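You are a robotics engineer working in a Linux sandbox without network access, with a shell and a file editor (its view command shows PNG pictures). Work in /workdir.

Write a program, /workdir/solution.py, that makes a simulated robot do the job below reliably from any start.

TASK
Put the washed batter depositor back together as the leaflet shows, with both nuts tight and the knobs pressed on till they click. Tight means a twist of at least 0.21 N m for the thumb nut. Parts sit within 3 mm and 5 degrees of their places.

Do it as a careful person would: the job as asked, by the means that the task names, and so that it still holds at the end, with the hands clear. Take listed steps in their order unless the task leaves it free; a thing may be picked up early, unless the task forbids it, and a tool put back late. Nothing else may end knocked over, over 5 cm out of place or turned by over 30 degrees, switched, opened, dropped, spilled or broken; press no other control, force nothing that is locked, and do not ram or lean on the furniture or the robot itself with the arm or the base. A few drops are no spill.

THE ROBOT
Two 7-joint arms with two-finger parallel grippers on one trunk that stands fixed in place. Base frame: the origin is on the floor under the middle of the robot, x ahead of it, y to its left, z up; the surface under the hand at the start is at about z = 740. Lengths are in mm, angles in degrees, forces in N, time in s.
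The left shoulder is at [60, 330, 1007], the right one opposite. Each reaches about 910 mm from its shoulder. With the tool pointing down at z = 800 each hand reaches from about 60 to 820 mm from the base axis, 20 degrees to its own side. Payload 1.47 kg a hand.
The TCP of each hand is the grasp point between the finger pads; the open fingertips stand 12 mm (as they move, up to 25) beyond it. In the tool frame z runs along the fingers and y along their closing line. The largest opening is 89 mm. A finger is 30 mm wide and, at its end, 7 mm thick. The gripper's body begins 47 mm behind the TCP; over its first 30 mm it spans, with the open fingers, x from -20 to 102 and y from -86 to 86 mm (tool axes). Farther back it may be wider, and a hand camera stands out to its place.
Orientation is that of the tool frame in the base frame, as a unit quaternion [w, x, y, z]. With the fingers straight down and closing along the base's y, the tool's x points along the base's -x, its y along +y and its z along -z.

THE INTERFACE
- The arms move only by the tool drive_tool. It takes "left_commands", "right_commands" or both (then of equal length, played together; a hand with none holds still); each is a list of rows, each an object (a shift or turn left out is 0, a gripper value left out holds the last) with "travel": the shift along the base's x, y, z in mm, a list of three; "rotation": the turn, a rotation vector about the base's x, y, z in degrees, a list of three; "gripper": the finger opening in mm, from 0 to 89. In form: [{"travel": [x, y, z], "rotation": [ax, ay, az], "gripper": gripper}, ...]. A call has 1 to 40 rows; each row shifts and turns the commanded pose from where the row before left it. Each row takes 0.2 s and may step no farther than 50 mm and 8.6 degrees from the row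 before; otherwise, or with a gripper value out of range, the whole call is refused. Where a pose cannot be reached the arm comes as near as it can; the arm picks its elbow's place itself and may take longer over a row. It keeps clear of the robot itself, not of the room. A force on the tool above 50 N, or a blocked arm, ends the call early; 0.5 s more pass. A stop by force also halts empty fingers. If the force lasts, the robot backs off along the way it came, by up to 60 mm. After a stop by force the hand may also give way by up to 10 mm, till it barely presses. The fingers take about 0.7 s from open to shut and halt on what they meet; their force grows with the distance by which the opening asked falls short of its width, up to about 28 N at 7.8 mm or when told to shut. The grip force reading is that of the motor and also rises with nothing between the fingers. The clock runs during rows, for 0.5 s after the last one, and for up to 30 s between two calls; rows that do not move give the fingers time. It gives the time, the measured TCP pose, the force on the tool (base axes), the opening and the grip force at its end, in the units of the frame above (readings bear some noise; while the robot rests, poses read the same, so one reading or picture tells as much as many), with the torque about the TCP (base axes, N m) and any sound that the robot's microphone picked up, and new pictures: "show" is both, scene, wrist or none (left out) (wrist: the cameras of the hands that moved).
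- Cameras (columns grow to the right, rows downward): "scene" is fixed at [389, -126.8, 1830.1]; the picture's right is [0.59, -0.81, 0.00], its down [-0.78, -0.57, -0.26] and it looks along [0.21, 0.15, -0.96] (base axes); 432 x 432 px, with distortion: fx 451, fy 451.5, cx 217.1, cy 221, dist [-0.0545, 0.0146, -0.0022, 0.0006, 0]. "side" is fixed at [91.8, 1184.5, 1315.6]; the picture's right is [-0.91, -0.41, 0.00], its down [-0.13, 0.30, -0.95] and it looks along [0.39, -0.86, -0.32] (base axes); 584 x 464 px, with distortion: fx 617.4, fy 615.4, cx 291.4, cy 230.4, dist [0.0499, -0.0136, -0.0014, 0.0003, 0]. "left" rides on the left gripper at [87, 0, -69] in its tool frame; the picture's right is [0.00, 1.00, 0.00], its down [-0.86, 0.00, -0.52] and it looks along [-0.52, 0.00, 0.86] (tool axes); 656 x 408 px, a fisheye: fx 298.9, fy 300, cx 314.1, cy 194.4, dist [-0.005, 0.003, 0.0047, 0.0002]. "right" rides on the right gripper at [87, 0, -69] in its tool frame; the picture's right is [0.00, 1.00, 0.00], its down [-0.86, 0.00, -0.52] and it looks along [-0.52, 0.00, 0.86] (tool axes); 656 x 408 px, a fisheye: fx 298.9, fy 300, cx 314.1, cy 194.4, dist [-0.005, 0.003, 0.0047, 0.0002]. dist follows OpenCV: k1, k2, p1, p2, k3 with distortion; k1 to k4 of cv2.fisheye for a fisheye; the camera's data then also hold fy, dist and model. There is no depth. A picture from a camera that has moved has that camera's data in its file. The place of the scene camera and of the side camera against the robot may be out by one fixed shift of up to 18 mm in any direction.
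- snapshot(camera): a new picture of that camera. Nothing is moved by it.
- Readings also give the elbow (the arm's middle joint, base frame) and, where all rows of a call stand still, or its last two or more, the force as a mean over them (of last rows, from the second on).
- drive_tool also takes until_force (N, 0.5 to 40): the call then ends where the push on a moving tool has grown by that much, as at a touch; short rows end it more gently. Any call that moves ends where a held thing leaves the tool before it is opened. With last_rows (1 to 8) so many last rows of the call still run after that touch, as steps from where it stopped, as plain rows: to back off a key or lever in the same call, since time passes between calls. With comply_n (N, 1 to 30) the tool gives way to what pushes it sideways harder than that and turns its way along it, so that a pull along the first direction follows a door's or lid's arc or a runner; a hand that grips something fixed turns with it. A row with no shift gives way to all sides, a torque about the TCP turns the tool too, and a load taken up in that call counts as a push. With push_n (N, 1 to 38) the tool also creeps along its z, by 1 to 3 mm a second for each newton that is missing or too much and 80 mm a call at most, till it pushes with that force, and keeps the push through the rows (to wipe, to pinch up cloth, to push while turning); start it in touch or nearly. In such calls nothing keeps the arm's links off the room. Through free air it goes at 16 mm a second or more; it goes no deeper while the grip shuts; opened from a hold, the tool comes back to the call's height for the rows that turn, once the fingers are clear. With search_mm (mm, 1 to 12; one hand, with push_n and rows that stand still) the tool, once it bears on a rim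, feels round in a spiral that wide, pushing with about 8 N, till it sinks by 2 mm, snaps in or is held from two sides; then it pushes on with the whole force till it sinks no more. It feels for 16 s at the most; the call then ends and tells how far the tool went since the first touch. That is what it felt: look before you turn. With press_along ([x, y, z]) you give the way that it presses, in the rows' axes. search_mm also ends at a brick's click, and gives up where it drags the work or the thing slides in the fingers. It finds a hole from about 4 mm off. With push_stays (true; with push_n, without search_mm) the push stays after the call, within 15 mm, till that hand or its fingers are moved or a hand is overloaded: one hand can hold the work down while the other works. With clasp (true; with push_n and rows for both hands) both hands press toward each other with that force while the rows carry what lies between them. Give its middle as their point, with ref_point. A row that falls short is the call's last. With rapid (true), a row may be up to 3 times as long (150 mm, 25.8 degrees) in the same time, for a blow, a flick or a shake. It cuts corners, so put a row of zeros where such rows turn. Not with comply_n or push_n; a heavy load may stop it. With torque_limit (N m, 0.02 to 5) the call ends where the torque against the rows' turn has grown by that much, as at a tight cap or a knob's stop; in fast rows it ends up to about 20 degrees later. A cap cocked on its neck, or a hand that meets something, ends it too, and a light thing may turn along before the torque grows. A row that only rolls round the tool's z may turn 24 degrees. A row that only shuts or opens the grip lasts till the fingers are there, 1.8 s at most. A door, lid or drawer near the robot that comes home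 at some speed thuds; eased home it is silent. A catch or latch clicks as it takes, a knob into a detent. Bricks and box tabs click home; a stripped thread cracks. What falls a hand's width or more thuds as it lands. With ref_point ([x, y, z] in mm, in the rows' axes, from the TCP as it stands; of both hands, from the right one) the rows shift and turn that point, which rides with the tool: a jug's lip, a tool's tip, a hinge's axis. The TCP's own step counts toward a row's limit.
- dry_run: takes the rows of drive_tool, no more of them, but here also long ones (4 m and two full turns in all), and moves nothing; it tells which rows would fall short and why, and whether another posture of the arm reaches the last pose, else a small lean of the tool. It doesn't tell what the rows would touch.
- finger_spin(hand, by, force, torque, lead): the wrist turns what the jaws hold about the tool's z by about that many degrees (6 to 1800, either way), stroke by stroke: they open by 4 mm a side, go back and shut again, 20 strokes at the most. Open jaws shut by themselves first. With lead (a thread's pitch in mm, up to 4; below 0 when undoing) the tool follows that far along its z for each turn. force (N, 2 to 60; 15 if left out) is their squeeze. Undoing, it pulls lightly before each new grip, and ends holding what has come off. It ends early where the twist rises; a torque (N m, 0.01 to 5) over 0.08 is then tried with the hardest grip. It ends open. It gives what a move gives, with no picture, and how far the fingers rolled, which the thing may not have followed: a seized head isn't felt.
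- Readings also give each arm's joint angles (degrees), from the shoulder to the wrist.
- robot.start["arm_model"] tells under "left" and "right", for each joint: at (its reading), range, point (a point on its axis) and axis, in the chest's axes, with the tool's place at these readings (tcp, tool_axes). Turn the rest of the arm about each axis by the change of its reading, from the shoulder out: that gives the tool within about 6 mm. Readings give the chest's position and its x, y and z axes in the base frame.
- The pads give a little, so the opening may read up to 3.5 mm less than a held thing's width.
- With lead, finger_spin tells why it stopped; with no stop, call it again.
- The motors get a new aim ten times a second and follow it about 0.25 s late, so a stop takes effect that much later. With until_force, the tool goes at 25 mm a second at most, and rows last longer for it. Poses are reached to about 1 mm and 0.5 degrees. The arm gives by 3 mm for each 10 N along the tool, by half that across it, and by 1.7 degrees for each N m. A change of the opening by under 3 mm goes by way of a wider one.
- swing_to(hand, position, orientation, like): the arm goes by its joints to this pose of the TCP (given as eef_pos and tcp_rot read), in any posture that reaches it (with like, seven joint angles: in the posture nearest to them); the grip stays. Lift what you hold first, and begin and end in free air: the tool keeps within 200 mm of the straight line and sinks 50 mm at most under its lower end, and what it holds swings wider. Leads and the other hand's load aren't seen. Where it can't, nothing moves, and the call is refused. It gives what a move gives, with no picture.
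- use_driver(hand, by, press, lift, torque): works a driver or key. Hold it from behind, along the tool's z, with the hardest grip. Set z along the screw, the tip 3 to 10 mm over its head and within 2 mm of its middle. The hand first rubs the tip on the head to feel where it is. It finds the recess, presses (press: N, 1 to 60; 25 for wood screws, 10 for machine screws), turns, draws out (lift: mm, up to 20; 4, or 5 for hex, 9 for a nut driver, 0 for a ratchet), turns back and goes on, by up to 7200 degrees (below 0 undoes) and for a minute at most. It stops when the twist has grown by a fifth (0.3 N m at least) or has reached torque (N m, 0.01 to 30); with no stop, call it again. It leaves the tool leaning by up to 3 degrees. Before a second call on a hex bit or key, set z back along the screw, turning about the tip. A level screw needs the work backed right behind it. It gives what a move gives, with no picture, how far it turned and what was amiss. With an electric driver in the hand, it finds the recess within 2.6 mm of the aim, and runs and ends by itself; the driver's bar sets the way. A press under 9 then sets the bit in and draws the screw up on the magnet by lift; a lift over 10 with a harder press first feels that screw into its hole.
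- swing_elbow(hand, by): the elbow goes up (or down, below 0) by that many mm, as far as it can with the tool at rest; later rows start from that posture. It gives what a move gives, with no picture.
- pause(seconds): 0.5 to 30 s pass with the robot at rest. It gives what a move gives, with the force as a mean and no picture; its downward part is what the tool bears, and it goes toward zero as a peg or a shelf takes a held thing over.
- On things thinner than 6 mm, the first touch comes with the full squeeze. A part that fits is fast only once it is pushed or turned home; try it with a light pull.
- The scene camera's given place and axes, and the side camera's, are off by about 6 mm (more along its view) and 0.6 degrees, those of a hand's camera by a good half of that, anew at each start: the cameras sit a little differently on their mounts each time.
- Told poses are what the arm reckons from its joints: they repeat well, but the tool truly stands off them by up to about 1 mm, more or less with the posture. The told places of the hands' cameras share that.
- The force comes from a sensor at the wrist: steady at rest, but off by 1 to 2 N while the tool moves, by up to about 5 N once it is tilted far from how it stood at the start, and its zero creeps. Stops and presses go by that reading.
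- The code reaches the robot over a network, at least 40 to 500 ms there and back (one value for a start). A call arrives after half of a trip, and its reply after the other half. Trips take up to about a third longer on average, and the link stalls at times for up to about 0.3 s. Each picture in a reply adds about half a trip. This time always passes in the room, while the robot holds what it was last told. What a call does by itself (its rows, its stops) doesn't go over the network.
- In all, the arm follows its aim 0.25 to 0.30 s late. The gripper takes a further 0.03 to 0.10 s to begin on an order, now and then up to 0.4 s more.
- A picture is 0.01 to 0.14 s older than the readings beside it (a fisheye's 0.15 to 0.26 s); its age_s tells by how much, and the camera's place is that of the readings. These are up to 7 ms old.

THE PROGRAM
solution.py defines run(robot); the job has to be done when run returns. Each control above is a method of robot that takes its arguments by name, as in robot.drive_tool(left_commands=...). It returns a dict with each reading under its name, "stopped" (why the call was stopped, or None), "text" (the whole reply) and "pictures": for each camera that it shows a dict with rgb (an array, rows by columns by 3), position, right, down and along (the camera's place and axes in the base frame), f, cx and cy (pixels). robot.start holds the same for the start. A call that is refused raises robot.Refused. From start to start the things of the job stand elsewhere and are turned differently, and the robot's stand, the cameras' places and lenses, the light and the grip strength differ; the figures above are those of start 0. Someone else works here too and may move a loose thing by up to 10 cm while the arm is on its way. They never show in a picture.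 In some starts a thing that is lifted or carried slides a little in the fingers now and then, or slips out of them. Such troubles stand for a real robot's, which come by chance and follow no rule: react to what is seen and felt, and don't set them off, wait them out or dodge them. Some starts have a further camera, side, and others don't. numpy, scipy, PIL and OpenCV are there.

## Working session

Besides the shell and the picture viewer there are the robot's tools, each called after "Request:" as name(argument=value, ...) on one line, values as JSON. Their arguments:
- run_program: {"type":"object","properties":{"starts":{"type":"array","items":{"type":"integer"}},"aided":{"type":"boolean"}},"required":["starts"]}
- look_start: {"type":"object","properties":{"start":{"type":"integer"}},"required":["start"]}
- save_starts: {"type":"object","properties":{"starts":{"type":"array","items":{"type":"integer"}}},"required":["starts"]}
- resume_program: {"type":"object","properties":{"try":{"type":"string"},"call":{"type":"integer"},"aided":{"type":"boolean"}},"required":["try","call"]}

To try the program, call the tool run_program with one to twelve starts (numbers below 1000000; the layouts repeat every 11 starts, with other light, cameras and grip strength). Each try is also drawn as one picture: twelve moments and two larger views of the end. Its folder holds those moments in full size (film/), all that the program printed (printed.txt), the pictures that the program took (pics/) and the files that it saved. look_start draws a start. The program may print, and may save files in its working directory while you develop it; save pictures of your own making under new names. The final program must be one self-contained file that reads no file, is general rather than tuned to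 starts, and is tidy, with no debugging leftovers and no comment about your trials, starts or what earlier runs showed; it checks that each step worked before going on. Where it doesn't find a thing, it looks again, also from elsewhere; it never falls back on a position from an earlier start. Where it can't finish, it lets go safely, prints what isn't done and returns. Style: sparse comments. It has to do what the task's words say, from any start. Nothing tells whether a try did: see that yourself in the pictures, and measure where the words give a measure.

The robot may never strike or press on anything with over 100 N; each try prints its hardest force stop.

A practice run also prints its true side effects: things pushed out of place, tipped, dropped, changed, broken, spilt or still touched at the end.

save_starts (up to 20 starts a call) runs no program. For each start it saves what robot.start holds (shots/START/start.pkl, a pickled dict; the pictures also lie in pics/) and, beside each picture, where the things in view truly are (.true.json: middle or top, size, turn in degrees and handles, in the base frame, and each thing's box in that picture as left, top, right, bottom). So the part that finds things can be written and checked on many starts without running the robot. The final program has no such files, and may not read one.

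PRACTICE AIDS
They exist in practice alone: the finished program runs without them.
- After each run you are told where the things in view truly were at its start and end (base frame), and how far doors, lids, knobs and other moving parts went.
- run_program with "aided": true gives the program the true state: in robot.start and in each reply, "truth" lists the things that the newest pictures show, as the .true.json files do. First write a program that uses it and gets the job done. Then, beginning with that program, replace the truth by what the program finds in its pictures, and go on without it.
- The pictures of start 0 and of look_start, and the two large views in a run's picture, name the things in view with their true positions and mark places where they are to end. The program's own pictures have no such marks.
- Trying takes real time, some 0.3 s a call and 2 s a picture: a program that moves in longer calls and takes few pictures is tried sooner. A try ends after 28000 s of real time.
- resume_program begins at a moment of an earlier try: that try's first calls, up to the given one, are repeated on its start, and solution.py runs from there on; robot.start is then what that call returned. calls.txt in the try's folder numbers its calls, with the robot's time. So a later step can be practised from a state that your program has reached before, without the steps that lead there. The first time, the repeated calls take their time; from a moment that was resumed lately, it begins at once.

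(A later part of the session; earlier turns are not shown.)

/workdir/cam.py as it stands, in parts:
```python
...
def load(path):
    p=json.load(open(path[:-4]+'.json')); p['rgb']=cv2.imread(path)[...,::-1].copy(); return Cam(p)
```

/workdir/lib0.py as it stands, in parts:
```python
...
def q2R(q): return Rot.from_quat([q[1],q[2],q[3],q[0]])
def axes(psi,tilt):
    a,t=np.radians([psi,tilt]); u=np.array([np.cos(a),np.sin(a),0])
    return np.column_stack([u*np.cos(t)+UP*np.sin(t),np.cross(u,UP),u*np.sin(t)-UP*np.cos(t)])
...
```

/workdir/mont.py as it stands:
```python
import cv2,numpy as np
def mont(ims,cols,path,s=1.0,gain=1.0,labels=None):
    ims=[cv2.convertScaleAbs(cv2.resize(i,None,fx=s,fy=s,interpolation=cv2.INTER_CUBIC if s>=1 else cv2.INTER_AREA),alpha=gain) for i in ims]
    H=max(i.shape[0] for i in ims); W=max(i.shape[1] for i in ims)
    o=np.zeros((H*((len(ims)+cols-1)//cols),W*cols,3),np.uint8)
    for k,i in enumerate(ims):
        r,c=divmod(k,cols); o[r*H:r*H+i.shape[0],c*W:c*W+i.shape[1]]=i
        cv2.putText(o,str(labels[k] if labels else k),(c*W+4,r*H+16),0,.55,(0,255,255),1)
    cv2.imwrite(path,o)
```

View /workdir/v/a.png

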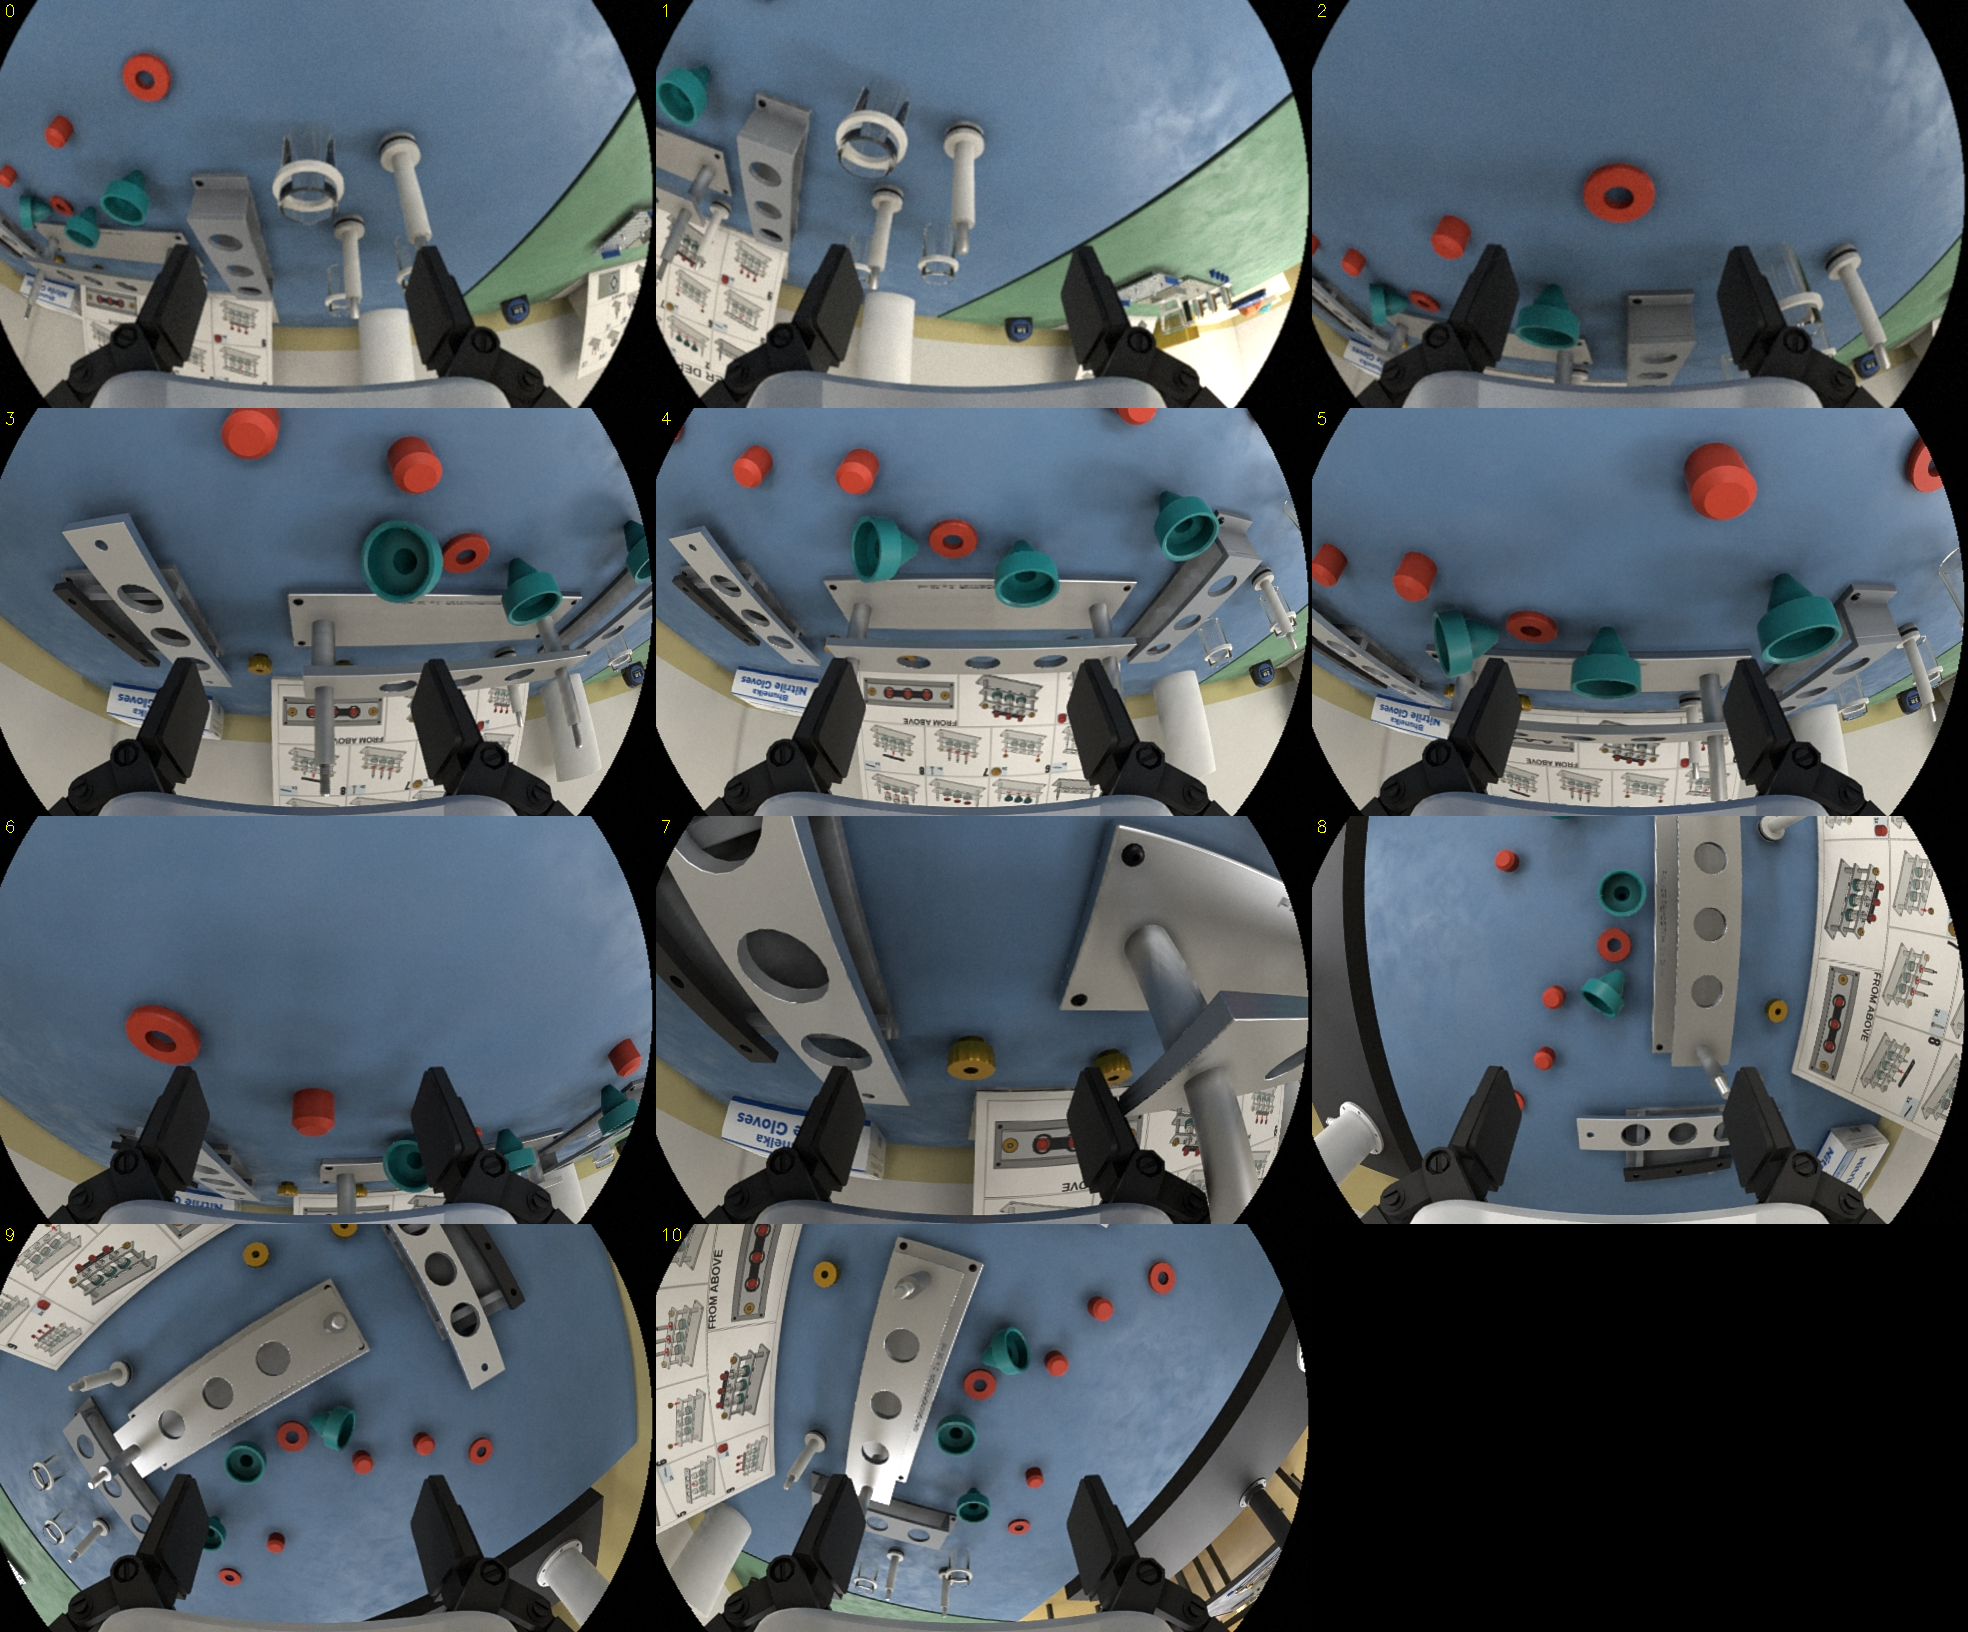

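```bash
cd /workdir && df -h . | tail -1; cat > sw.py <<'E'
import pickle,numpy as np,re,sys
def swivel(h,p,R,e):
    S=np.array([60,330 if h=='left' else -330,1007.]); z=R[:,2]; a=np.array(p)-247*z; d=a-S; n=d-(d@z)*z; W=a-76*n/np.linalg.norm(n)
    u=(W-S)/np.linalg.norm(W-S); up=np.array([0,0,1.])-u[2]*u; up/=np.linalg.norm(up); lf=np.cross(up,u); v=np.array(e)-S
    return np.degrees(np.arctan2(v@lf,v@up)),np.linalg.norm(W-S)
from lib0 import q2R
if __name__=='__main__':
  for s in range(11):
    r=pickle.load(open(f'shots/{s}/start.pkl','rb'))
    print(s,[(r[h+'_eef_pos'],r[h+'_elbow'],np.round(swivel(h,r[h+'_eef_pos'],q2R(r[h+'_tcp_rot']).as_matrix(),r[h+'_elbow'])).tolist()) for h in('right','left')], r['chest position'],r['right_tcp_rot'])
  for s in (1,3):
    for c,p,r,t in pickle.load(open(f'runs/007_start{s}/log.pkl','rb')):
        h=c; print(s,h,r[h+'_eef_pos'],r[h+'_elbow'],np.round(swivel(h,r[h+'_eef_pos'],q2R(r[h+'_tcp_rot']).as_matrix(),r[h+'_elbow'])),np.int32(r[h+'_joint angles']))
E
python3 sw.py
```

```text
/dev/vda        252G  1.8G   80G   3% /
0 [([343.6, -187.4, 1106.9], [22.0, -454.2, 1275.0], [-22.0, 423.0]), ([361.5, 151.2, 1132.4], [36.1, 410.9, 1292.0], [15.0, 463.0])] [-0.1, -0.1, 1007.1] [0.0, 0.0, 1.0, 0.0]
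1 [([386.8, -59.3, 1075.0], [56.0, -329.0, 1304.9], [1.0, 470.0]), ([373.0, 274.6, 1107.7], [-7.9, 446.2, 1272.9], [25.0, 424.0])] [0.2, -0.1, 1007.1] [0.0, 0.0, 1.0, 0.0]
2 [([383.4, -78.9, 1118.5], [52.9, -341.1, 1304.1], [-1.0, 490.0]), ([403.5, 225.6, 1084.5], [26.0, 420.0, 1288.9], [18.0, 431.0])] [0.2, 0.1, 1007.1] [-0.001, 0.0, 1.0, -0.001]
3 [([353.7, -167.9, 1121.9], [34.0, -435.9, 1283.9], [-20.0, 446.0]), ([438.3, 147.3, 1053.5], [73.1, 368.0, 1301.9], [10.0, 452.0])] [0.1, -0.1, 1007.0] [0.0, -0.001, 1.0, -0.002]
4 [([360.0, -153.1, 1123.3], [41.0, -422.1, 1289.0], [-18.0, 454.0]), ([345.5, 184.4, 1113.9], [3.7, 427.0, 1283.0], [15.0, 430.0])] [-0.0, -0.0, 1006.9] [0.0, 0.0, 1.0, -0.001]
5 [([376.6, -107.2, 1150.0], [46.9, -358.0, 1302.9], [-4.0, 499.0]), ([352.3, 169.9, 1112.6], [9.9, 411.9, 1288.8], [12.0, 437.0])] [-0.3, -0.1, 1007.2] [0.0, 0.0, 1.0, 0.0]
6 [([348.0, -179.4, 1129.9], [28.9, -443.1, 1281.2], [-21.0, 446.0]), ([350.5, 174.1, 1130.3], [24.8, 431.1, 1284.9], [18.0, 449.0])] [-0.2, 0.1, 1006.9] [0.0, -0.001, 1.0, 0.0]
7 [([371.5, -123.8, 1086.0], [42.1, -392.0, 1298.1], [-10.0, 441.0]), ([363.7, 146.9, 1095.3], [51.0, 432.1, 1286.9], [20.0, 436.0])] [0.0, 0.1, 1007.1] [0.0, 0.0, 1.0, 0.0]
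8 [([372.9, -119.7, 1121.3], [42.1, -379.9, 1300.2], [-8.0, 470.0]), ([393.8, 243.8, 1144.3], [87.1, 497.0, 1251.9], [48.0, 469.0])] [-0.2, 0.0, 1007.2] [0.0, 0.0, 1.0, 0.0]
9 [([384.4, -74.8, 1093.3], [53.0, -340.8, 1303.9], [-1.0, 474.0]), ([316.2, 232.4, 1151.3], [42.8, 511.0, 1242.8], [42.0, 439.0])] [-0.0, 0.0, 1007.1] [0.0, 0.0, 1.0, 0.001]
10 [([378.8, -99.8, 1069.8], [41.8, -363.0, 1302.1], [-4.0, 443.0]), ([348.4, 178.9, 1111.5], [25.0, 444.0, 1280.1], [21.0, 431.0])] [0.0, -0.0, 1007.0] [0.0, 0.001, 1.0, 0.0]
1 right [519.7, -30.0, 999.8] [164.1, -263.0, 1278.0] [ -0. 531.] [  32   14    1   93    0   72 -116]
1 right [560.3, -9.7, 979.8] [193.0, -251.8, 1262.1] [  2. 545.] [ 31  21  -2  88  11  67 -75]
1 right [620.4, -9.9, 980.1] [170.1, -260.9, 1274.9] [  3. 484.] [ 35  15  -7 106  21  30 -32]
1 right [629.8, 30.0, 959.9] [161.1, -183.0, 1245.1] [ 16. 520.] [ 65  28 -34  96  -4  34  40]
1 right [640.1, 9.7, 949.5] [224.1, -164.9, 1193.0] [ 23. 604.] [ 51  42 -30  66  12  70  55]
1 right [620.2, 9.9, 950.3] [233.0, -166.1, 1186.1] [ 27. 611.] [ 50  44 -34  61  23  80 100]
1 right [639.1, -60.5, 930.7] [180.9, -214.0, 1253.0] [ 13. 508.] [ 52  25 -29 100   4  39  24]
1 right [520.4, -129.5, 940.2] [86.0, -341.0, 1303.0] [ -4. 340.] [ 54  -7 -31 139 -16  19  16]
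1 right [520.3, -129.5, 940.2] [86.0, -341.0, 1303.0] [ -4. 340.] [ 54  -7 -31 139 -16  19  16]
1 right [520.3, -129.5, 940.2] [86.0, -341.0, 1303.0] [ -4. 340.] [ 54  -7 -31 139 -16  19  16]
1 left [521.0, 181.2, 999.2] [118.0, 309.1, 1298.1] [ -1. 473.] [  34    1  -16  109    0   68 -132]
1 left [560.3, 162.7, 980.5] [155.8, 291.0, 1286.1] [ -4. 496.] [ 31  10 -18 103  14  67 -92]
1 left [620.0, 162.3, 979.4] [139.1, 299.0, 1292.0] [ -4. 437.] [ 36   6 -23 116  32  34 -55]
1 left [630.4, 122.1, 961.2] [141.2, 255.1, 1283.0] [ -8. 442.] [ 60  13 -40 117  -8  24  30]
1 left [639.9, 141.2, 949.6] [194.9, 216.9, 1246.9] [-18. 538.] [ 50  27 -37  90  10  60  42]
1 left [620.3, 142.3, 950.3] [201.8, 211.2, 1240.3] [-23. 549.] [ 51  30 -42  86  20  70  86]
1 left [639.5, 212.3, 930.9] [166.2, 267.0, 1277.9] [ -9. 457.] [ 44  15 -33 113   7  34   8]
1 left [519.6, 282.3, 940.2] [44.9, 388.1, 1299.0] [ 12. 306.] [ 42 -17 -38 147  -7  19 -11]
1 left [519.6, 282.3, 940.2] [44.9, 388.1, 1299.0] [ 12. 306.] [ 42 -17 -38 147  -7  19 -11]
1 left [519.6, 282.3, 940.2] [44.9, 388.1, 1299.0] [ 12. 306.] [ 42 -17 -38 147  -7  19 -11]
3 right [519.5, -188.1, 999.8] [114.0, -310.0, 1299.0] [  1. 470.] [  57    1  -40  110    0   68 -133]
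3 right [560.9, -167.3, 980.3] [149.9, -267.0, 1283.1] [ 12. 496.] [ 54  13 -45 102  21  68 -97]
3 right [619.2, -168.8, 980.1] [135.0, -284.8, 1291.0] [  8. 437.] [ 56   8 -46 116  37  37 -59]
3 right [630.2, -127.2, 959.8] [119.9, -199.0, 1267.0] [ 24. 440.] [ 84  23 -66 117  20  25   8]
3 right [640.1, -148.1, 949.7] [182.2, -168.1, 1224.9] [ 36. 536.] [ 66  37 -61  90  28  63  31]
3 right [620.0, -148.8, 950.0] [194.0, -162.1, 1212.9] [ 42. 547.] [ 64  41 -65  86  38  77  75]
3 right [639.3, -217.8, 931.0] [158.1, -221.2, 1266.1] [ 22. 455.] [ 65  22 -58 113  26  36  -5]
3 right [519.5, -287.6, 940.7] [49.1, -443.1, 1282.0] [-24. 305.] [ 61 -25 -59 145 -32  23   6]
3 right [519.5, -287.6, 940.7] [49.1, -443.1, 1282.0] [-24. 305.] [ 61 -25 -59 145 -32  23   6]
3 right [519.5, -287.6, 940.7] [49.1, -443.1, 1282.0] [-24. 305.] [ 61 -25 -59 145 -32  23   6]
3 left [519.6, 29.8, 999.7] [156.2, 247.1, 1276.0] [ -5. 532.] [  47   15  -16   92    4   73 -119]
3 left [560.6, 10.6, 980.6] [180.0, 228.1, 1259.8] [-11. 545.] [ 47  22 -22  88  19  68 -80]
3 left [619.3, 9.3, 979.4] [157.1, 235.0, 1272.1] [-11. 483.] [ 55  17 -30 105  31  33 -38]
3 left [630.5, -29.6, 960.5] [135.9, 144.9, 1227.1] [-30. 519.] [ 79  35 -53  96  16  35  27]
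3 left [639.1, -9.9, 949.7] [212.0, 139.0, 1178.1] [-38. 604.] [ 60  47 -48  65  26  74  49]
3 left [621.4, -9.9, 949.9] [225.1, 142.0, 1169.1] [-43. 612.] [ 58  50 -52  60  37  84  94]
3 left [639.6, 59.6, 930.3] [164.9, 178.1, 1241.0] [-25. 508.] [ 67  30 -47  99  20  41  15]
3 left [519.5, 130.1, 940.0] [99.0, 370.9, 1299.1] [ 11. 339.] [ 81 -12 -58 139 -29  21  25]
3 left [519.5, 130.1, 940.0] [99.0, 370.9, 1299.1] [ 11. 339.] [ 81 -12 -58 139 -29  21  25]
3 left [519.4, 130.1, 940.0] [99.0, 370.9, 1299.1] [ 11. 339.] [ 81 -12 -58 139 -29  21  25]
```

```bash
cd /workdir && cat > ik.py <<'E'
import pickle,numpy as np,re,ast
from scipy.spatial.transform import Rotation as Rot
from lib0 import axes
class K:
    def __init__(s,m,chest):
        s.at=np.array(m['at']); s.pt=np.array(m['point'])+chest; s.ax=np.array(m['axis']); s.ax/=np.linalg.norm(s.ax,axis=1)[:,None]
        s.tcp=np.array(m['tcp'])+chest; s.R=np.array(m['tool_axes']).T; s.lim=np.array(m['range'])
    def fk(s,q):
        R=np.eye(3); t=np.zeros(3); P=[];A=[]
        Rs=Rot.from_rotvec(s.ax*np.radians(q-s.at)[:,None]).as_matrix()
        for i in range(7):
            P.append(R@s.pt[i]+t); A.append(R@s.ax[i]); t=t+R@(s.pt[i]-Rs[i]@s.pt[i]); R=R@Rs[i]
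        return R@s.tcp+t,R@s.R,np.array(P),np.array(A)
    def step(s,q,p,R,pull=None):
        for it in range(3):
            p0,R0,P,A=s.fk(q); e=np.r_[(p-p0)/1000,Rot.from_matrix(R@R0.T).as_rotvec()]
            J=np.vstack([np.cross(A,(p0-P)/1000).T,A.T]); Ji=J.T@np.linalg.inv(J@J.T+1e-6*np.eye(6))
            q=q+np.degrees(Ji@e)
        n=np.linalg.svd(J)[2][-1]
        return q,n
if __name__=='__main__':
  for st in (1,3):
    r=pickle.load(open(f'shots/{st}/start.pkl','rb'))
    L=[l for l in open(f'runs/007_start{st}/log.txt')]
    for h in('right','left'):
        k=K(r['arm_model'][h],r['chest position']); q=k.at.copy(); p=np.array(r[h+'_eef_pos']); a=np.array([180. if h=='right' else -180,0])
        for l in L:
            if not l.startswith('move') or ' '+h+' ' not in l: continue
            g=re.findall(r'\[([^\]]*)\]',l); f=lambda t: np.array([float(x) for x in t.replace(',',' ').split()])
            p1,a1,q1,e1=f(g[1]),f(g[2]),f(g[3]),f(g[4])
            if np.linalg.norm(p1-p)<5: continue
            for u in np.linspace(0,1,20)[1:]: q,n=k.step(q,p+(p1-p)*u,axes(*(a+(a1-a)*u)))
            print(st,h,p1,a1,'q',np.int32(q1),'err',np.round(q1-q),'E err',np.round(e1-k.fk(q)[2][3]))
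            q,_=k.step(q1+.5*np.sign(q1),p1,axes(*a1)); p,a=p1,a1
E
python3 ik.py
```

```text
1 right [ 521.4  -30.2 1000.9] [1.498e+02 1.000e-01] q [  32   14    1   92    0   72 -116] err [-1. -1.  1. -1. -0. -0.  1.] E err [ 1.  0. -1.]
1 right [560.3 -10.1 979.6] [99.8 10. ] q [ 31  21  -2  88  11  67 -75] err [-1. -0.  2. -1. -1. -0.  0.] E err [ 1. -1.  0.]
1 right [620.4  -9.8 981. ] [44.9 30.3] q [ 35  15  -7 106  21  30 -31] err [-2. -1.  2. -0. -0. -1.  1.] E err [ 0. -1. -0.]
1 right [629.7  30.2 959.9] [ 0.1 30.7] q [ 65  28 -34  96  -4  34  40] err [ 2.  1. -2. -1.  3. -1. -2.] E err [-3.  4. -2.]
1 right [640.    9.7 949.6] [-30.2  10. ] q [ 51  42 -30  65  12  70  55] err [-1. -1.  1. -1. -1. -1. -1.] E err [ 0. -0.  1.]
1 right [620.5   9.3 950.6] [-80.1   0.1] q [ 50  44 -34  61  23  80 100] err [-1. -0.  1. -1. -1. -0. -0.] E err [ 1. -2. -1.]
1 right [639.  -60.6 930.6] [ 0.  20.1] q [ 52  24 -29 100   4  39  24] err [ 0. -1. -1. -0.  0. -1. -1.] E err [-1.  2. -1.]
1 right [ 520.7 -128.2  940.1] [19.9 27.9] q [ 54  -7 -31 139 -16  19  16] err [-2.  0.  2. -1.  0. -0. -0.] E err [-0.  1. -0.]
1 right [ 539.9 -177.7 1049.7] [20.   0.3] q [ 53   5 -37  98   3  77  -5] err [-1. -1.  1. -0. -1. -0.  0.] E err [-0. -1.  0.]
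1 left [ 420.7  480.7 1050.7] [-30.1   0. ] q [  8 -19 -26 120  -8  77 -44] err [-2.  1.  2. -1.  1. -0.  0.] E err [ 1. -3.  0.]
1 left [521.1 180.8 998.9] [-1.499e+02  1.000e-01] q [  34    2  -16  109    0   68 -132] err [-2.  0.  2. -1. -1. -1.  1.] E err [-1. -0. -0.]
1 left [560.3 162.7 980.5] [-100.2    9.9] q [ 31  10 -18 103  14  67 -92] err [-2. -0.  2. -0. -1. -0.  1.] E err [-0.  1. -0.]
1 left [620.  162.1 980.7] [-44.9  30.4] q [ 36   6 -23 116  32  35 -55] err [ 3. -0. -2. -1. -0.  0. -0.] E err [-2. -2. -2.]
1 left [630.4 121.6 961.3] [ 0.  31.1] q [ 60  13 -40 117  -8  24  30] err [ 1.  0. -2. -0.  2. -0. -1.] E err [-1. -3. -1.]
1 left [640.  141.3 949.5] [29.8  9.4] q [ 50  27 -37  90  10  60  42] err [-1. -1.  1. -1. -1. -0.  0.] E err [-1. -0. -1.]
1 left [620.2 142.  950.7] [80.3  0.3] q [ 51  30 -42  86  20  70  86] err [-1. -1.  2. -1. -2. -1.  0.] E err [-0.  2.  0.]
1 left [639.6 211.1 930.9] [ 0.2 19.9] q [ 44  15 -33 113   7  34   7] err [-1. -0.  1. -1. -0. -0. -1.] E err [-0.  1. -1.]
1 left [519.1 282.5 940.1] [-20.1  28.2] q [ 42 -17 -38 147  -7  19 -11] err [ 1.  1.  0. -1.  0. -1.  1.] E err [-0.  2. -2.]
3 right [ 519.5 -187.9  999.7] [ 1.497e+02 -1.000e-01] q [  57    1  -40  110    0   68 -133] err [-2. -0.  2. -0. -1. -1.  0.] E err [ 0.  0. -0.]
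3 right [ 561.  -167.1  980.6] [100.   10.2] q [ 54  13 -45 102  21  68 -97] err [ 0. -0. -1. -1.  0. -1.  0.] E err [-2.  1. -1.]
3 right [ 619.3 -169.1  980.1] [44.9 30.1] q [ 56   8 -46 116  37  37 -58] err [-4. -1.  3. -1. -2. -1.  2.] E err [ 1. -2. -0.]
3 right [ 629.7 -127.2  960. ] [ 0.1 31. ] q [ 85  23 -66 117  20  25   8] err [ 2.  2. -2. -1.  5.  1. -5.] E err [-4. 11. -4.]
3 right [ 640.2 -148.   949.6] [-30.3   9.8] q [ 66  37 -61  90  28  64  31] err [-0. -1.  1. -1. -1. -0. -0.] E err [-0. -1.  1.]
3 right [ 619.9 -149.2  949.8] [-80.    0.1] q [ 64  41 -65  86  38  77  75] err [-1. -1.  2. -0. -1. -1.  0.] E err [ 0. -2.  1.]
3 right [ 639.4 -216.6  930.8] [-0.1 19.8] q [ 66  23 -58 113  26  36  -5] err [-0. -0.  0.  0.  0. -1. -0.] E err [ 0. -1.  0.]
3 right [ 519.5 -287.   940.6] [20.  28.3] q [ 61 -25 -59 146 -33  23   6] err [-1.  2.  2.  0.  1. -1. -1.] E err [-1.  5.  2.]
3 right [ 540.1 -428.  1049.5] [20.4  0.2] q [ 90 -17 -92 100 -16  79 -19] err [-0. -1.  0. -1.  0.  0.  0.] E err [ 1. -5. -2.]
3 left [ 419.2  479.8 1050. ] [-29.9   0.1] q [ 18 -22 -34 121 -12  77 -40] err [-2.  0.  2.  0.  1. -1.  1.] E err [ 0. -2.  1.]
3 left [520.7  30.2 999.8] [-1.5e+02 -1.0e-01] q [  47   15  -16   92    4   73 -119] err [-2. -0.  3. -1. -1.  1.  1.] E err [ 2. -1. -1.]
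3 left [560.8  10.7 980.4] [-99.9   9.8] q [ 47  22 -22  88  19  68 -79] err [ 1. -0. -1. -0.  0. -1.  1.] E err [-1. -2. -0.]
3 left [619.2   9.7 979.2] [-44.8  30. ] q [ 55  17 -30 105  31  33 -38] err [ 0. -1. -1. -1.  0. -0. -0.] E err [-0. -2. -0.]
3 left [630.7 -28.6 960.4] [ 0.2 31.1] q [ 80  35 -53  96  16  35  27] err [-0. -1.  1. -1.  0. -0. -1.] E err [-1. -1. -0.]
3 left [639.  -10.2 949.9] [30. 10.] q [ 60  47 -48  64  26  74  49] err [-1. -1.  1. -1. -1.  0.  0.] E err [1. 1. 1.]
3 left [621.4  -9.8 949.6] [80.2  0.1] q [ 58  50 -52  60  37  84  94] err [-0. -0. -0. -1. -0. -0. -1.] E err [ 1. -0. -1.]
3 left [639.7  59.9 930.6] [ 0.3 20. ] q [ 67  30 -47  99  20  41  15] err [-2. -2.  2. -0. -1. -1.  0.] E err [0. 4. 2.]
3 left [519.4 130.1 940.1] [-20.2  28. ] q [ 81 -12 -59 139 -29  21  25] err [-0.  0. -0. -0.  1. -0. -1.] E err [-0.  0. -1.]
```

```bash
mkdir -p /workdir/src && cd /workdir && cat > src/a_geom.py <<'E'
"""Puts the batter depositor together with two arms and their wrist cameras."""
import cv2
import numpy as np
from scipy.optimize import least_squares
from scipy.spatial.transform import Rotation

UP = np.array([0.0, 0.0, 1.0])
TABLE = 740.0
ZONE = (300.0, 920.0, -650.0, 720.0)


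class Trouble(Exception):
    """A move, a grip or a check did not go as it should."""


# ---------------------------------------------------------------- geometry

def unit(v):
    return v / (np.linalg.norm(v, axis=-1, keepdims=True) + 1e-12)


def wrap(angle):
    return (angle + 180.0) % 360.0 - 180.0


def pose(at=(0, 0, 0), turn=np.eye(3)):
    T = np.eye(4)
    T[:3, :3], T[:3, 3] = turn, at
    return T


def spin(vector):
    return Rotation.from_rotvec(vector, degrees=True).as_matrix()


def turn_of(R):
    return Rotation.from_matrix(R).as_rotvec(degrees=True)


def apply(T, points):
    return np.asarray(points) @ T[:3, :3].T + T[:3, 3]


def raised(T, by):
    return pose(UP * by) @ T


def lean_of(T):
    return np.degrees(np.arccos(np.clip(T[2, 2], -1, 1)))


def tool_axes(psi, tilt):
    """Fingers down, the camera toward the bearing psi, the fingers leaning that way by tilt."""
    u = np.array([np.cos(np.radians(psi)), np.sin(np.radians(psi)), 0.0])
    c, s = np.cos(np.radians(tilt)), np.sin(np.radians(tilt))
    return np.column_stack([u * c + UP * s, [u[1], -u[0], 0.0], u * s - UP * c])


def tool_angles(T):
    return (np.degrees(np.arctan2(T[0, 1], -T[1, 1])), np.degrees(np.arctan2(T[2, 0], -T[2, 2])))


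def circle(r, z, x=0.0, y=0.0, n=40):
    a = np.arange(n) * 2 * np.pi / n
    return np.column_stack([x + r * np.cos(a), y + r * np.sin(a), np.full(n, float(z))])


def lathe(*profile, y=0.0):
    return np.vstack([circle(r, z, 0.0, y) for r, z in profile])


def block(xs, ys, zs):
    return np.array([[x, y, z] for x in xs for y in ys for z in zs], float)


def slab(width, length, *zs):
    return block((-width / 2, width / 2), (-length / 2, length / 2), zs)


class Shape:
    """Convex solids, listed from the bottom up, and round marks on their tops."""

    def __init__(self, colour, solids, marks=()):
        self.colour, self.solids, self.marks = colour, solids, marks
        self.points = np.vstack(solids)
        self.middle = (self.points.min(0) + self.points.max(0)) / 2
        self.radius = np.hypot(*self.points[:, :2].T).max()
        self.height = self.points[:, 2].max()

    def outline(self, T, eye, count=70):
        """Points of the edges seen from the eye, with their outward normals."""
        eye = apply(np.linalg.inv(T), eye)
        w = unit(self.middle - eye)
        u = unit(np.cross(w, [0.6, 0.8, 0.01]))
        basis = np.column_stack([u, np.cross(w, u), w])

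        def flat(points):
            q = (points - eye) @ basis
            return q[:, :2] / np.maximum(q[:, 2:], 1.0)

        def hull(points):
            return points[cv2.convexHull(np.float32(flat(points) * 100), returnPoints=False).ravel()]

        loops = [hull(s) for s in self.solids]
        edges = [(i, loop, 1) for i, loop in enumerate(loops)] + [(i, hull(m), -1) for i, m in self.marks]
        sides = [np.roll(loop, -1, 0) - loop for _, loop, _ in edges]
        lengths = [np.linalg.norm(s, axis=1) for s in sides]
        step = sum(n.sum() for n in lengths) / count
        points, normals = [], []
        for (i, loop, sign), side, length in zip(edges, sides, lengths):
            ends = np.cumsum(length)
            n = max(10, int(ends[-1] / step))
            s = (np.arange(n) + 0.5) * ends[-1] / n
            k = np.searchsorted(ends, s)
            p = loop[k] + side[k] * (1 - (ends[k] - s) / length[k])[:, None]
            normal = unit(np.cross(side[k], p - eye)) * sign
            probe, seen = flat(p + normal), np.ones(n, bool)
            for j, other in enumerate(loops):
                if j > i or (j < i and self.colour and sign > 0):
                    a = flat(other)
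                    d, q = np.roll(a, -1, 0) - a, probe[:, None] - a
                    seen &= (d[:, 0] * q[..., 1] - d[:, 1] * q[..., 0]).min(1) < 0
            points.append(p[seen])
            normals.append(normal[seen])
        return apply(T, np.vstack(points)), np.vstack(normals) @ T[:3, :3].T


PITCH, STUD = 62.0, 122.0
SHELF, POST_TOP, STUD_TOP = 65.1, 125.0, 149.0
SLOTS = (-PITCH, 0.0, PITCH)
POSTS = [lathe((7.5, 6), (7.5, POST_TOP), y=y) for y in (-STUD, STUD)]
STUDS = [lathe((4, POST_TOP), (4, STUD_TOP), y=y) for y in (-STUD, STUD)]
FRAME_TOPS = [slab(90.1, 300.2, 6.0), slab(60.4, 276.3, SHELF)]
FRAME = Shape('metal', FRAME_TOPS)
FRAME_EDGES = Shape(None, FRAME_TOPS + POSTS + STUDS,
                    [(1, circle(15.4, SHELF, 0, y)) for y in SLOTS]
                    + [(0, circle(3.6, 7.6, x, y)) for x in (-36, 36) for y in (-142, 142)])
SHAPES = {
    'nozzle': Shape('teal', [lathe((5, 0), (15, 20), (15, 26)), lathe((23, 26), (23, 44))]),
    'ring': Shape('red', [lathe((18.5, 0), (18.5, 6))]),
    'barrel': Shape('white', [lathe((23, 44), (23, 50))]),
    'plate': Shape('metal', [slab(54, 276, 8.0)], [(0, circle(20, 8, 0, y)) for y in SLOTS]),
    'nut': Shape('yellow', [lathe((9, 0), (9, 5)), lathe((14, 5), (14, 16))]),
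    'piston': Shape('white', [lathe((15.5, 9), (15.5, 14)), lathe((7.5, 14), (7.5, 85))]),
    'bar': Shape('dark', [slab(24, 160, 0.0, 8.0)]),
    'knob': Shape('red', [lathe((12, 0), (12, 17), (8, 21))]),
}


# ---------------------------------------------------------------- the gripper

CAMERA_MOUNT = pose((86.7, -0.1, -69.56), np.array([[0, -0.8558, -0.5173], [1, 0, 0], [0, -0.5173, 0.8558]]))


def fingertip(width):
    """How far the fingertips stand beyond the TCP at this opening."""
    return np.sqrt(55.0 ** 2 - (35.465 - (88.8 - width) / 2) ** 2) - 30.8


def gripper_boxes(width):
    """The fingers' boxes and the body's boxes in the tool frame, as (x, y, z) ranges."""
    y, z = width / 2, fingertip(width)
    finger = [((-15.3, 15.3), (y, y + 7.5), (z - 38, z)),
              ((-9, 9), (y + 7, y + 14.5), (z - 38, z - 9)),
              ((-15, 15), (y, y + 22), (z - 50, z - 36)),
              ((-15, 15), (y + 8, y + 40), (z - 72, z - 48))]
    fingers = finger + [(xs, (-ys[1], -ys[0]), zs) for xs, ys, zs in finger]
    body = [((-22, 40), (-42, 42), (-77, -47)), ((40, 102), (-16, 16), (-90, -55)),
            ((-60, 40), (-55, 55), (-150, -74)), ((-55, 55), (-55, 55), (-290, -150))]
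    return fingers, body


def skin(box, step):
    """Points spread over the faces of a box."""
    ticks = [np.linspace(a, b, int(np.ceil((b - a) / step)) + 1) for a, b in box]
    points = np.stack(np.meshgrid(*ticks), -1).reshape(-1, 3)
    return points[(np.isclose(points, points.min(0)) | np.isclose(points, points.max(0))).any(1)]


def finger_edges(width):
    """The gripper's edges that its own camera sees, with their outward normals."""
    y, z = width / 2 - 0.004 * (88.8 - width), fingertip(width)
    lines = [((-15.3, y + 0.47, z - 33), (-15.3, y + 0.47, z - 5), (0, -1, 0), 12),
             ((-11, y + 0.5, z), (11, y + 0.5, z), (0, -1, 0), 12),
             ((15.3, y + 7.3, z - 2), (15.3, y + 7.3, z - 9), (0, 1, 0), 5),
             ((7.3, y + 14.3, z - 15), (7.3, y + 14.3, z - 27), (0, 1, 0), 7),
             ((38.0, 2, -53.2), (38.0, min(20, width / 2 - 4), -53.2), (0, 0, 1), 7)]
    points, normals = [], []
    for mirror in (np.array([1, 1, 1.0]), np.array([1, -1, 1.0])):
        for a, b, out, n in lines:
            p = np.linspace(a, b, n) * mirror
            normal = unit(np.cross(p[-1] - p[0], p - CAMERA_MOUNT[:3, 3]))
            points.append(p)
            normals.append(normal * np.sign(normal @ (out * mirror))[:, None])
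    return np.vstack(points), np.vstack(normals)
E
cat > src/b_vision.py <<'E'


# ---------------------------------------------------------------- seeing

def ramp(value, low, high):
    return np.clip((value - low) / (high - low), 0, 1)


def sample(image, uv, how=cv2.INTER_LINEAR):
    flat = np.float32(uv).reshape(-1, 1, 2)
    out = [cv2.remap(image, flat[i:i + 30000], None, how) for i in range(0, len(flat), 30000)]
    return np.concatenate(out).reshape(uv.shape[:-1] + image.shape[2:])


class View:
    """One picture of a hand's camera, with its colours sorted."""

    def __init__(self, picture, width, fix=np.eye(4)):
        u, _, vt = np.linalg.svd(np.column_stack([picture[k] for k in ('right', 'down', 'along')]))
        self.told = pose(picture['position'], u @ vt)
        self.tool = self.told @ np.linalg.inv(CAMERA_MOUNT)
        self.focal = np.array([picture['f'], picture.get('fy', picture['f'])])
        self.centre = np.array([picture['cx'], picture['cy']])
        self.dist, self.width = picture['dist'], width
        self.mount(fix)
        self.sort_colours(picture['rgb'])
        self.mask_hand()

    def mount(self, fix):
        self.camera = self.told @ fix
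        self.eye = self.camera[:3, 3]

    def project(self, points):
        q = (points - self.eye) @ self.camera[:3, :3]
        r = np.hypot(q[..., 0], q[..., 1]) + 1e-9
        t = np.minimum(np.arctan2(r, q[..., 2]), 1.5)
        k, t2 = self.dist, t * t
        bent = t * (1 + t2 * (k[0] + t2 * (k[1] + t2 * (k[2] + t2 * k[3]))))
        return q[..., :2] * (bent / r)[..., None] * self.focal + self.centre

    def pixel(self, point):
        """The size in mm of a pixel at this point."""
        return np.linalg.norm(point - self.eye) / self.focal[0]

    def sort_colours(self, rgb):
        image = cv2.GaussianBlur(np.float32(rgb), (0, 0), 0.7)
        few = image[::4, ::4].reshape(-1, 3)
        blue = few[(few[:, 2] > 1.25 * few[:, 0]) & (few[:, 2] > 1.08 * few[:, 1]) & (few[:, 2] > 25)]
        mat = np.median(blue, 0) if len(blue) > 200 else np.array([80.0, 105.0, 135.0])
        self.image = np.float32(image / mat * [0.6, 0.78, 1.0])
        r, g, b = np.moveaxis(self.image + 0.02, 2, 0)
        red = ramp(1 - g / r, 0.3, 0.5) * ramp(1 - b / r, 0.2, 0.4) * ramp(r, 0.2, 0.3)
        yellow = ramp(1 - b / g, 0.3, 0.5) * ramp(r / g, 0.9, 1.05) * (1 - red) * ramp(r, 0.15, 0.25)
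        teal = ramp(1 - r / g, 0.35, 0.55) * ramp(g / b, 0.8, 0.92) * ramp(g, 0.1, 0.16)
        grey = ramp(r / b, 0.7, 0.9) * (1 - red) * (1 - yellow)
        self.maps = dict(red=red, yellow=yellow, teal=teal, white=grey * ramp(r, 0.55, 0.9),
                         metal=grey * ramp(r, 0.5, 0.75), dark=ramp(g, 0.5, 0.3) * ramp(r / b, 0.65, 0.85),
                         mat=ramp(r / b, 0.86, 0.76) * ramp(g / b, 0.95, 0.88) * (1 - teal) * ramp(b, 0.2, 0.3))

    def mask_hand(self):
        rows, cols = np.indices(self.image.shape[:2])
        clear = np.uint8(np.hypot(cols - self.centre[0], rows - self.centre[1]) < 1.04 * self.focal[0])
        clear[:3], clear[-3:] = 0, 0
        fingers, body = gripper_boxes(self.width)
        for box in fingers + body[:1]:
            outline = cv2.convexHull(np.int32(self.project(apply(self.tool, skin(box, 12)))))
            cv2.fillConvexPoly(clear, outline, 0)
        self.clear = np.float32(cv2.erode(clear, np.ones((5, 5), np.uint8)))

    def shows(self, points):
        return sample(self.clear, self.project(points)) > 0.99

    def has(self, colour, points):
        uv = self.project(points)
        return sample(self.maps[colour], uv) * sample(self.clear, uv)

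    def edges(self, points, normals, reach, colour=None):
        """Pixels and normals of the points, how far out the nearest edges lie, and which were found."""
        uv = self.project(points)
        along = unit(self.project(points + 0.1 * np.cross(normals, unit(points - self.eye))) - uv)
        n = np.column_stack([along[:, 1], -along[:, 0]])
        n *= np.sign(((self.project(points + 0.1 * normals) - uv) * n).sum(1))[:, None]
        s = np.arange(-np.ceil(reach) - 2, np.ceil(reach) + 2.1, 0.5)
        at = (uv[:, None, None] + s[:, None, None] * n[:, None, None]
              + np.arange(-1, 2)[:, None] * along[:, None, None])
        profile = sample(self.image, at, cv2.INTER_CUBIC).mean(2)
        change = np.linalg.norm(profile[:, 5:-3] - profile[:, 3:-5], axis=2)
        if colour:
            share = sample(self.maps[colour], at).mean(2)
            change = np.sqrt(change) * np.maximum(share[:, 1:-7] - share[:, 7:-1], 0)
        peak = np.ones(change.shape, bool)
        peak[:, 1:] &= change[:, 1:] >= change[:, :-1]
        peak[:, :-1] &= change[:, :-1] >= change[:, 1:]
        k = np.argmax(change * peak * np.exp(-0.5 * (s[4:-4] / reach) ** 2), axis=1)
        each = np.arange(len(k))
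        window = profile[each[:, None], k[:, None] + np.arange(9)]
        step = window[:, 0] - window[:, -1]
        mix = ((window - window[:, -1:]) * step[:, None]).sum(2) / ((step ** 2).sum(1)[:, None] + 1e-9)
        off = s[k] + 0.5 * (np.clip(mix, 0, 1).sum(1) - 0.5)
        found = (change[each, k] > (0.08 if colour else 0.04)) & (np.linalg.norm(step, axis=1) > 0.08)
        return uv, n, off, found


SLIDE = np.eye(6)[:2]
SLIDE_AND_TURN = np.eye(6)[[0, 1, 5]]
FREE = np.eye(6)[:5]


def fit(shape, T, views, moves=SLIDE, reaches=(4, 2, 1, 0.7), stiff=0.02):
    """Moves the pose till the outline lies on the pictures' edges. Gives it and the share that does."""
    total, match = np.zeros(len(moves)), 0.0
    for reach in reaches:
        middle = apply(T, shape.middle)
        rows, offs, seen = [], [], 0
        for view in views:
            points, normals = shape.outline(T, view.eye, 90 + int(shape.radius))
            shown = view.shows(points)
            seen += max(shown.sum(), 0.5 * len(points))
            if shown.sum() < 8:
                continue
            points, normals, size = points[shown], normals[shown], view.pixel(middle)
            uv, n, off, found = view.edges(points, normals, max(1.5, reach / size), shape.colour)
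            speed = moves[:, None, :3] + np.cross(np.radians(moves[:, None, 3:]), points - middle)
            slope = ((view.project(points + 0.05 * speed) - uv) * n).sum(2).T / 0.05
            scale = max(0.6, reach / size / 3)
            rows.append(slope[found] / scale)
            offs.append(off[found] / scale)
        if not rows:
            return T, 0.0
        A, b, x = np.vstack(rows), np.concatenate(offs), np.zeros(len(moves))
        for _ in range(5):
            w = 1 / (1 + (b - A @ x) ** 2)
            x = np.linalg.solve((A.T * w) @ A + np.eye(len(x)) * stiff, (A.T * w) @ b - stiff * total)
        total += x
        twist = x @ moves
        T = pose(middle + twist[:3], spin(twist[3:])) @ pose(-middle) @ T
        match = (abs(b - A @ x) < 1.3).sum() / seen
    return T, match


def search(view, shape, rest, zone, least=0.4):
    """Places where the shape, lying as in the pose rest, shows in its colour: (score, pose), best first."""
    hits, tile = [], 60.0
    ticks = np.arange(-tile / 2, tile / 2, 2.5 if shape.radius < 50 else 4.0)
    grid = block(ticks, ticks, [0.0])
    probes = apply(rest, shape.middle + 0.8 * (shape.points[::7] - shape.middle))
    tiles = block(np.arange(zone[0], zone[1], tile) + tile / 2, np.arange(zone[2], zone[3], tile) + tile / 2, [0.0])
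    coarse = block(ticks[1::4], ticks[1::4], [0.0])
    worth = view.has(shape.colour, tiles[:, None, None] + coarse[:, None] + probes).mean(2).max(1) > 0.25
    for centre in tiles[worth]:
        size = view.pixel(centre + rest[:3, 3])
        if size > 0.09 * shape.radius + 0.7:
            continue
        points, normals = shape.outline(pose(centre) @ rest, view.eye, 36 + int(shape.radius / 3))
        margin = max(1.8 + shape.radius / 60, 1.4 * size)
        inner, outer = points - margin * normals, points + margin * normals
        near = grid[view.has(shape.colour, grid[:, None] + inner[::5]).mean(1) > least]
        if len(near):
            score = (view.has(shape.colour, near[:, None] + inner)
                     * (1 - view.has(shape.colour, near[:, None] + outer))).mean(1)
            hits += [(s, centre + p) for s, p in zip(score, near) if s > least]
    best = []
    for s, p in sorted(hits, key=lambda hit: -hit[0]):
        if all(np.linalg.norm(p - q) > 15 for _, q in best):
            best.append((s, p))
    return [(s, pose(p) @ rest) for s, p in best]


def mount_fix(x):
    return pose(x[:3], spin(x[3:6]))


def calibrate(frame, frame_views, finger_views):
    """How the camera sits on the hand and where the frame stands for this arm, and the share of edges that agree."""
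    def placed(x):
        return pose(frame[:3, 3] + x[7:10], spin(UP * x[10]) @ frame[:3, :3])

    def sightings(x, reach, finger_reach):
        found = []
        for view in finger_views:
            view.mount(mount_fix(x))
            points, normals = finger_edges(view.width)
            points, normals = apply(view.tool, points), normals @ view.tool[:3, :3].T
            uv, n, off, ok = view.edges(points, normals, finger_reach)
            found.append((view, None, points[ok], (uv + off[:, None] * n)[ok], n[ok]))
        for i, view in enumerate(frame_views if reach else ()):
            view.mount(mount_fix(x))
            T = pose(x[11 + 3 * i:14 + 3 * i]) @ placed(x)
            points, normals = FRAME_EDGES.outline(T, view.eye, 420)
            uv, n, off, ok = view.edges(points, normals, reach)
            local = apply(np.linalg.inv(T), points)
            ok &= view.shows(points) & (np.hypot(local[:, 0], abs(local[:, 1]) - STUD) > 9)
            found.append((view, i, local[ok], (uv + off[:, None] * n)[ok], n[ok]))
        return found

    def errors(x, found):
        out, fix, T = [], mount_fix(x), placed(x)
        for view, i, points, uv, n in found:
            view.mount(fix)
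            points = points if i is None else apply(T, points) + x[11 + 3 * i:14 + 3 * i]
            out.append(((view.project(points) - uv) * n).sum(1) + (x[6] if i is None else 0))
        return np.concatenate(out)

    x = np.zeros(11 + 3 * len(frame_views))
    for reach, finger_reach in ((0, 18), (0, 10), (0, 5), (10, 4), (6, 4), (4, 3), (3, 3), (2, 2), (2, 2)):
        found, soft = sightings(x, reach, finger_reach), max(0.4, (reach or finger_reach) / 5)
        prior = np.r_[[0.02] * 3, [0.2 if reach else 100] * 3, 2, [0.01] * 4, [3] * (len(x) - 11)]

        def cost(x):
            e = errors(x, found)
            return np.r_[np.sign(e) * soft * np.sqrt(np.log1p((e / soft) ** 2)), prior * x]

        x = least_squares(cost, x, diff_step=None, max_nfev=7).x
    agree = np.mean(abs(errors(x, found)) < 0.7)
    for view in frame_views + finger_views:
        view.mount(mount_fix(x))
        view.mask_hand()
    return mount_fix(x), placed(x), agree
E
cat > lib.py <<'E'
import glob
exec('\n'.join(open(f).read() for f in sorted(glob.glob('/workdir/src/[a-y]_*.py'))))
import pickle,time,sys
from mont import mont
np.set_printoptions(precision=2,suppress=True,linewidth=170)
def bgr(v,gain=130): return np.uint8(np.clip(v.image[...,::-1]*gain,0,255))
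def draw(im,v,shape,T,col=(0,255,255),s=1,n=120):
    P,N=shape.outline(T,v.eye,n)
    for p in v.project(P): cv2.circle(im,tuple(np.int32(np.round((p+.5)*s-.5))),0 if s<2 else 1,col,-1)
def classes(v):
    o=np.zeros(v.image.shape)
    for k,c in dict(red=(0,0,255),yellow=(0,255,255),teal=(0,200,0),white=(255,255,255),dark=(160,0,160),mat=(120,60,0)).items(): o+=v.maps[k][...,None]*c
    return np.uint8(np.clip(o,0,255)*(.4+.6*v.clear[...,None]))
E
cat > t1.py <<'E'
from lib import *
ims=[]
for s,i in ((1,3),(3,13),(7,2),(6,14),(0,9)):
    c,p,r,t=pickle.load(open(f'runs/007_start{s}/log.pkl','rb'))[i]
    t0=time.time(); v=View(p,r[c+'_width']); print(time.time()-t0,p['right'],p['position'])
    ims+=[bgr(v),classes(v)]
L=pickle.load(open('runs/004_start0/log.pkl','rb'))
c,p,r,t=L[1]; v=View(p,r[c+'_width']); ims+=[bgr(v),classes(v)]
mont(ims,4,'v/a.png',s=.75)
E
python3 t1.py
```

```text
0.02633976936340332 [ 0. -1.  0.] [ 669.    30.6 1064.8]
0.019109487533569336 [-0. -1.  0.] [ 668.7  -28.7 1064.3]
0.015326261520385742 [ 0.71 -0.71  0.  ] [ 647.4   19.  1084.9]
0.013042211532592773 [ 0.49 -0.87 -0.  ] [ 704.6   27.8 1032.3]
0.01982593536376953 [ 0.34 -0.94  0.  ] [ 561.3 -123.1 1041.7]
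```

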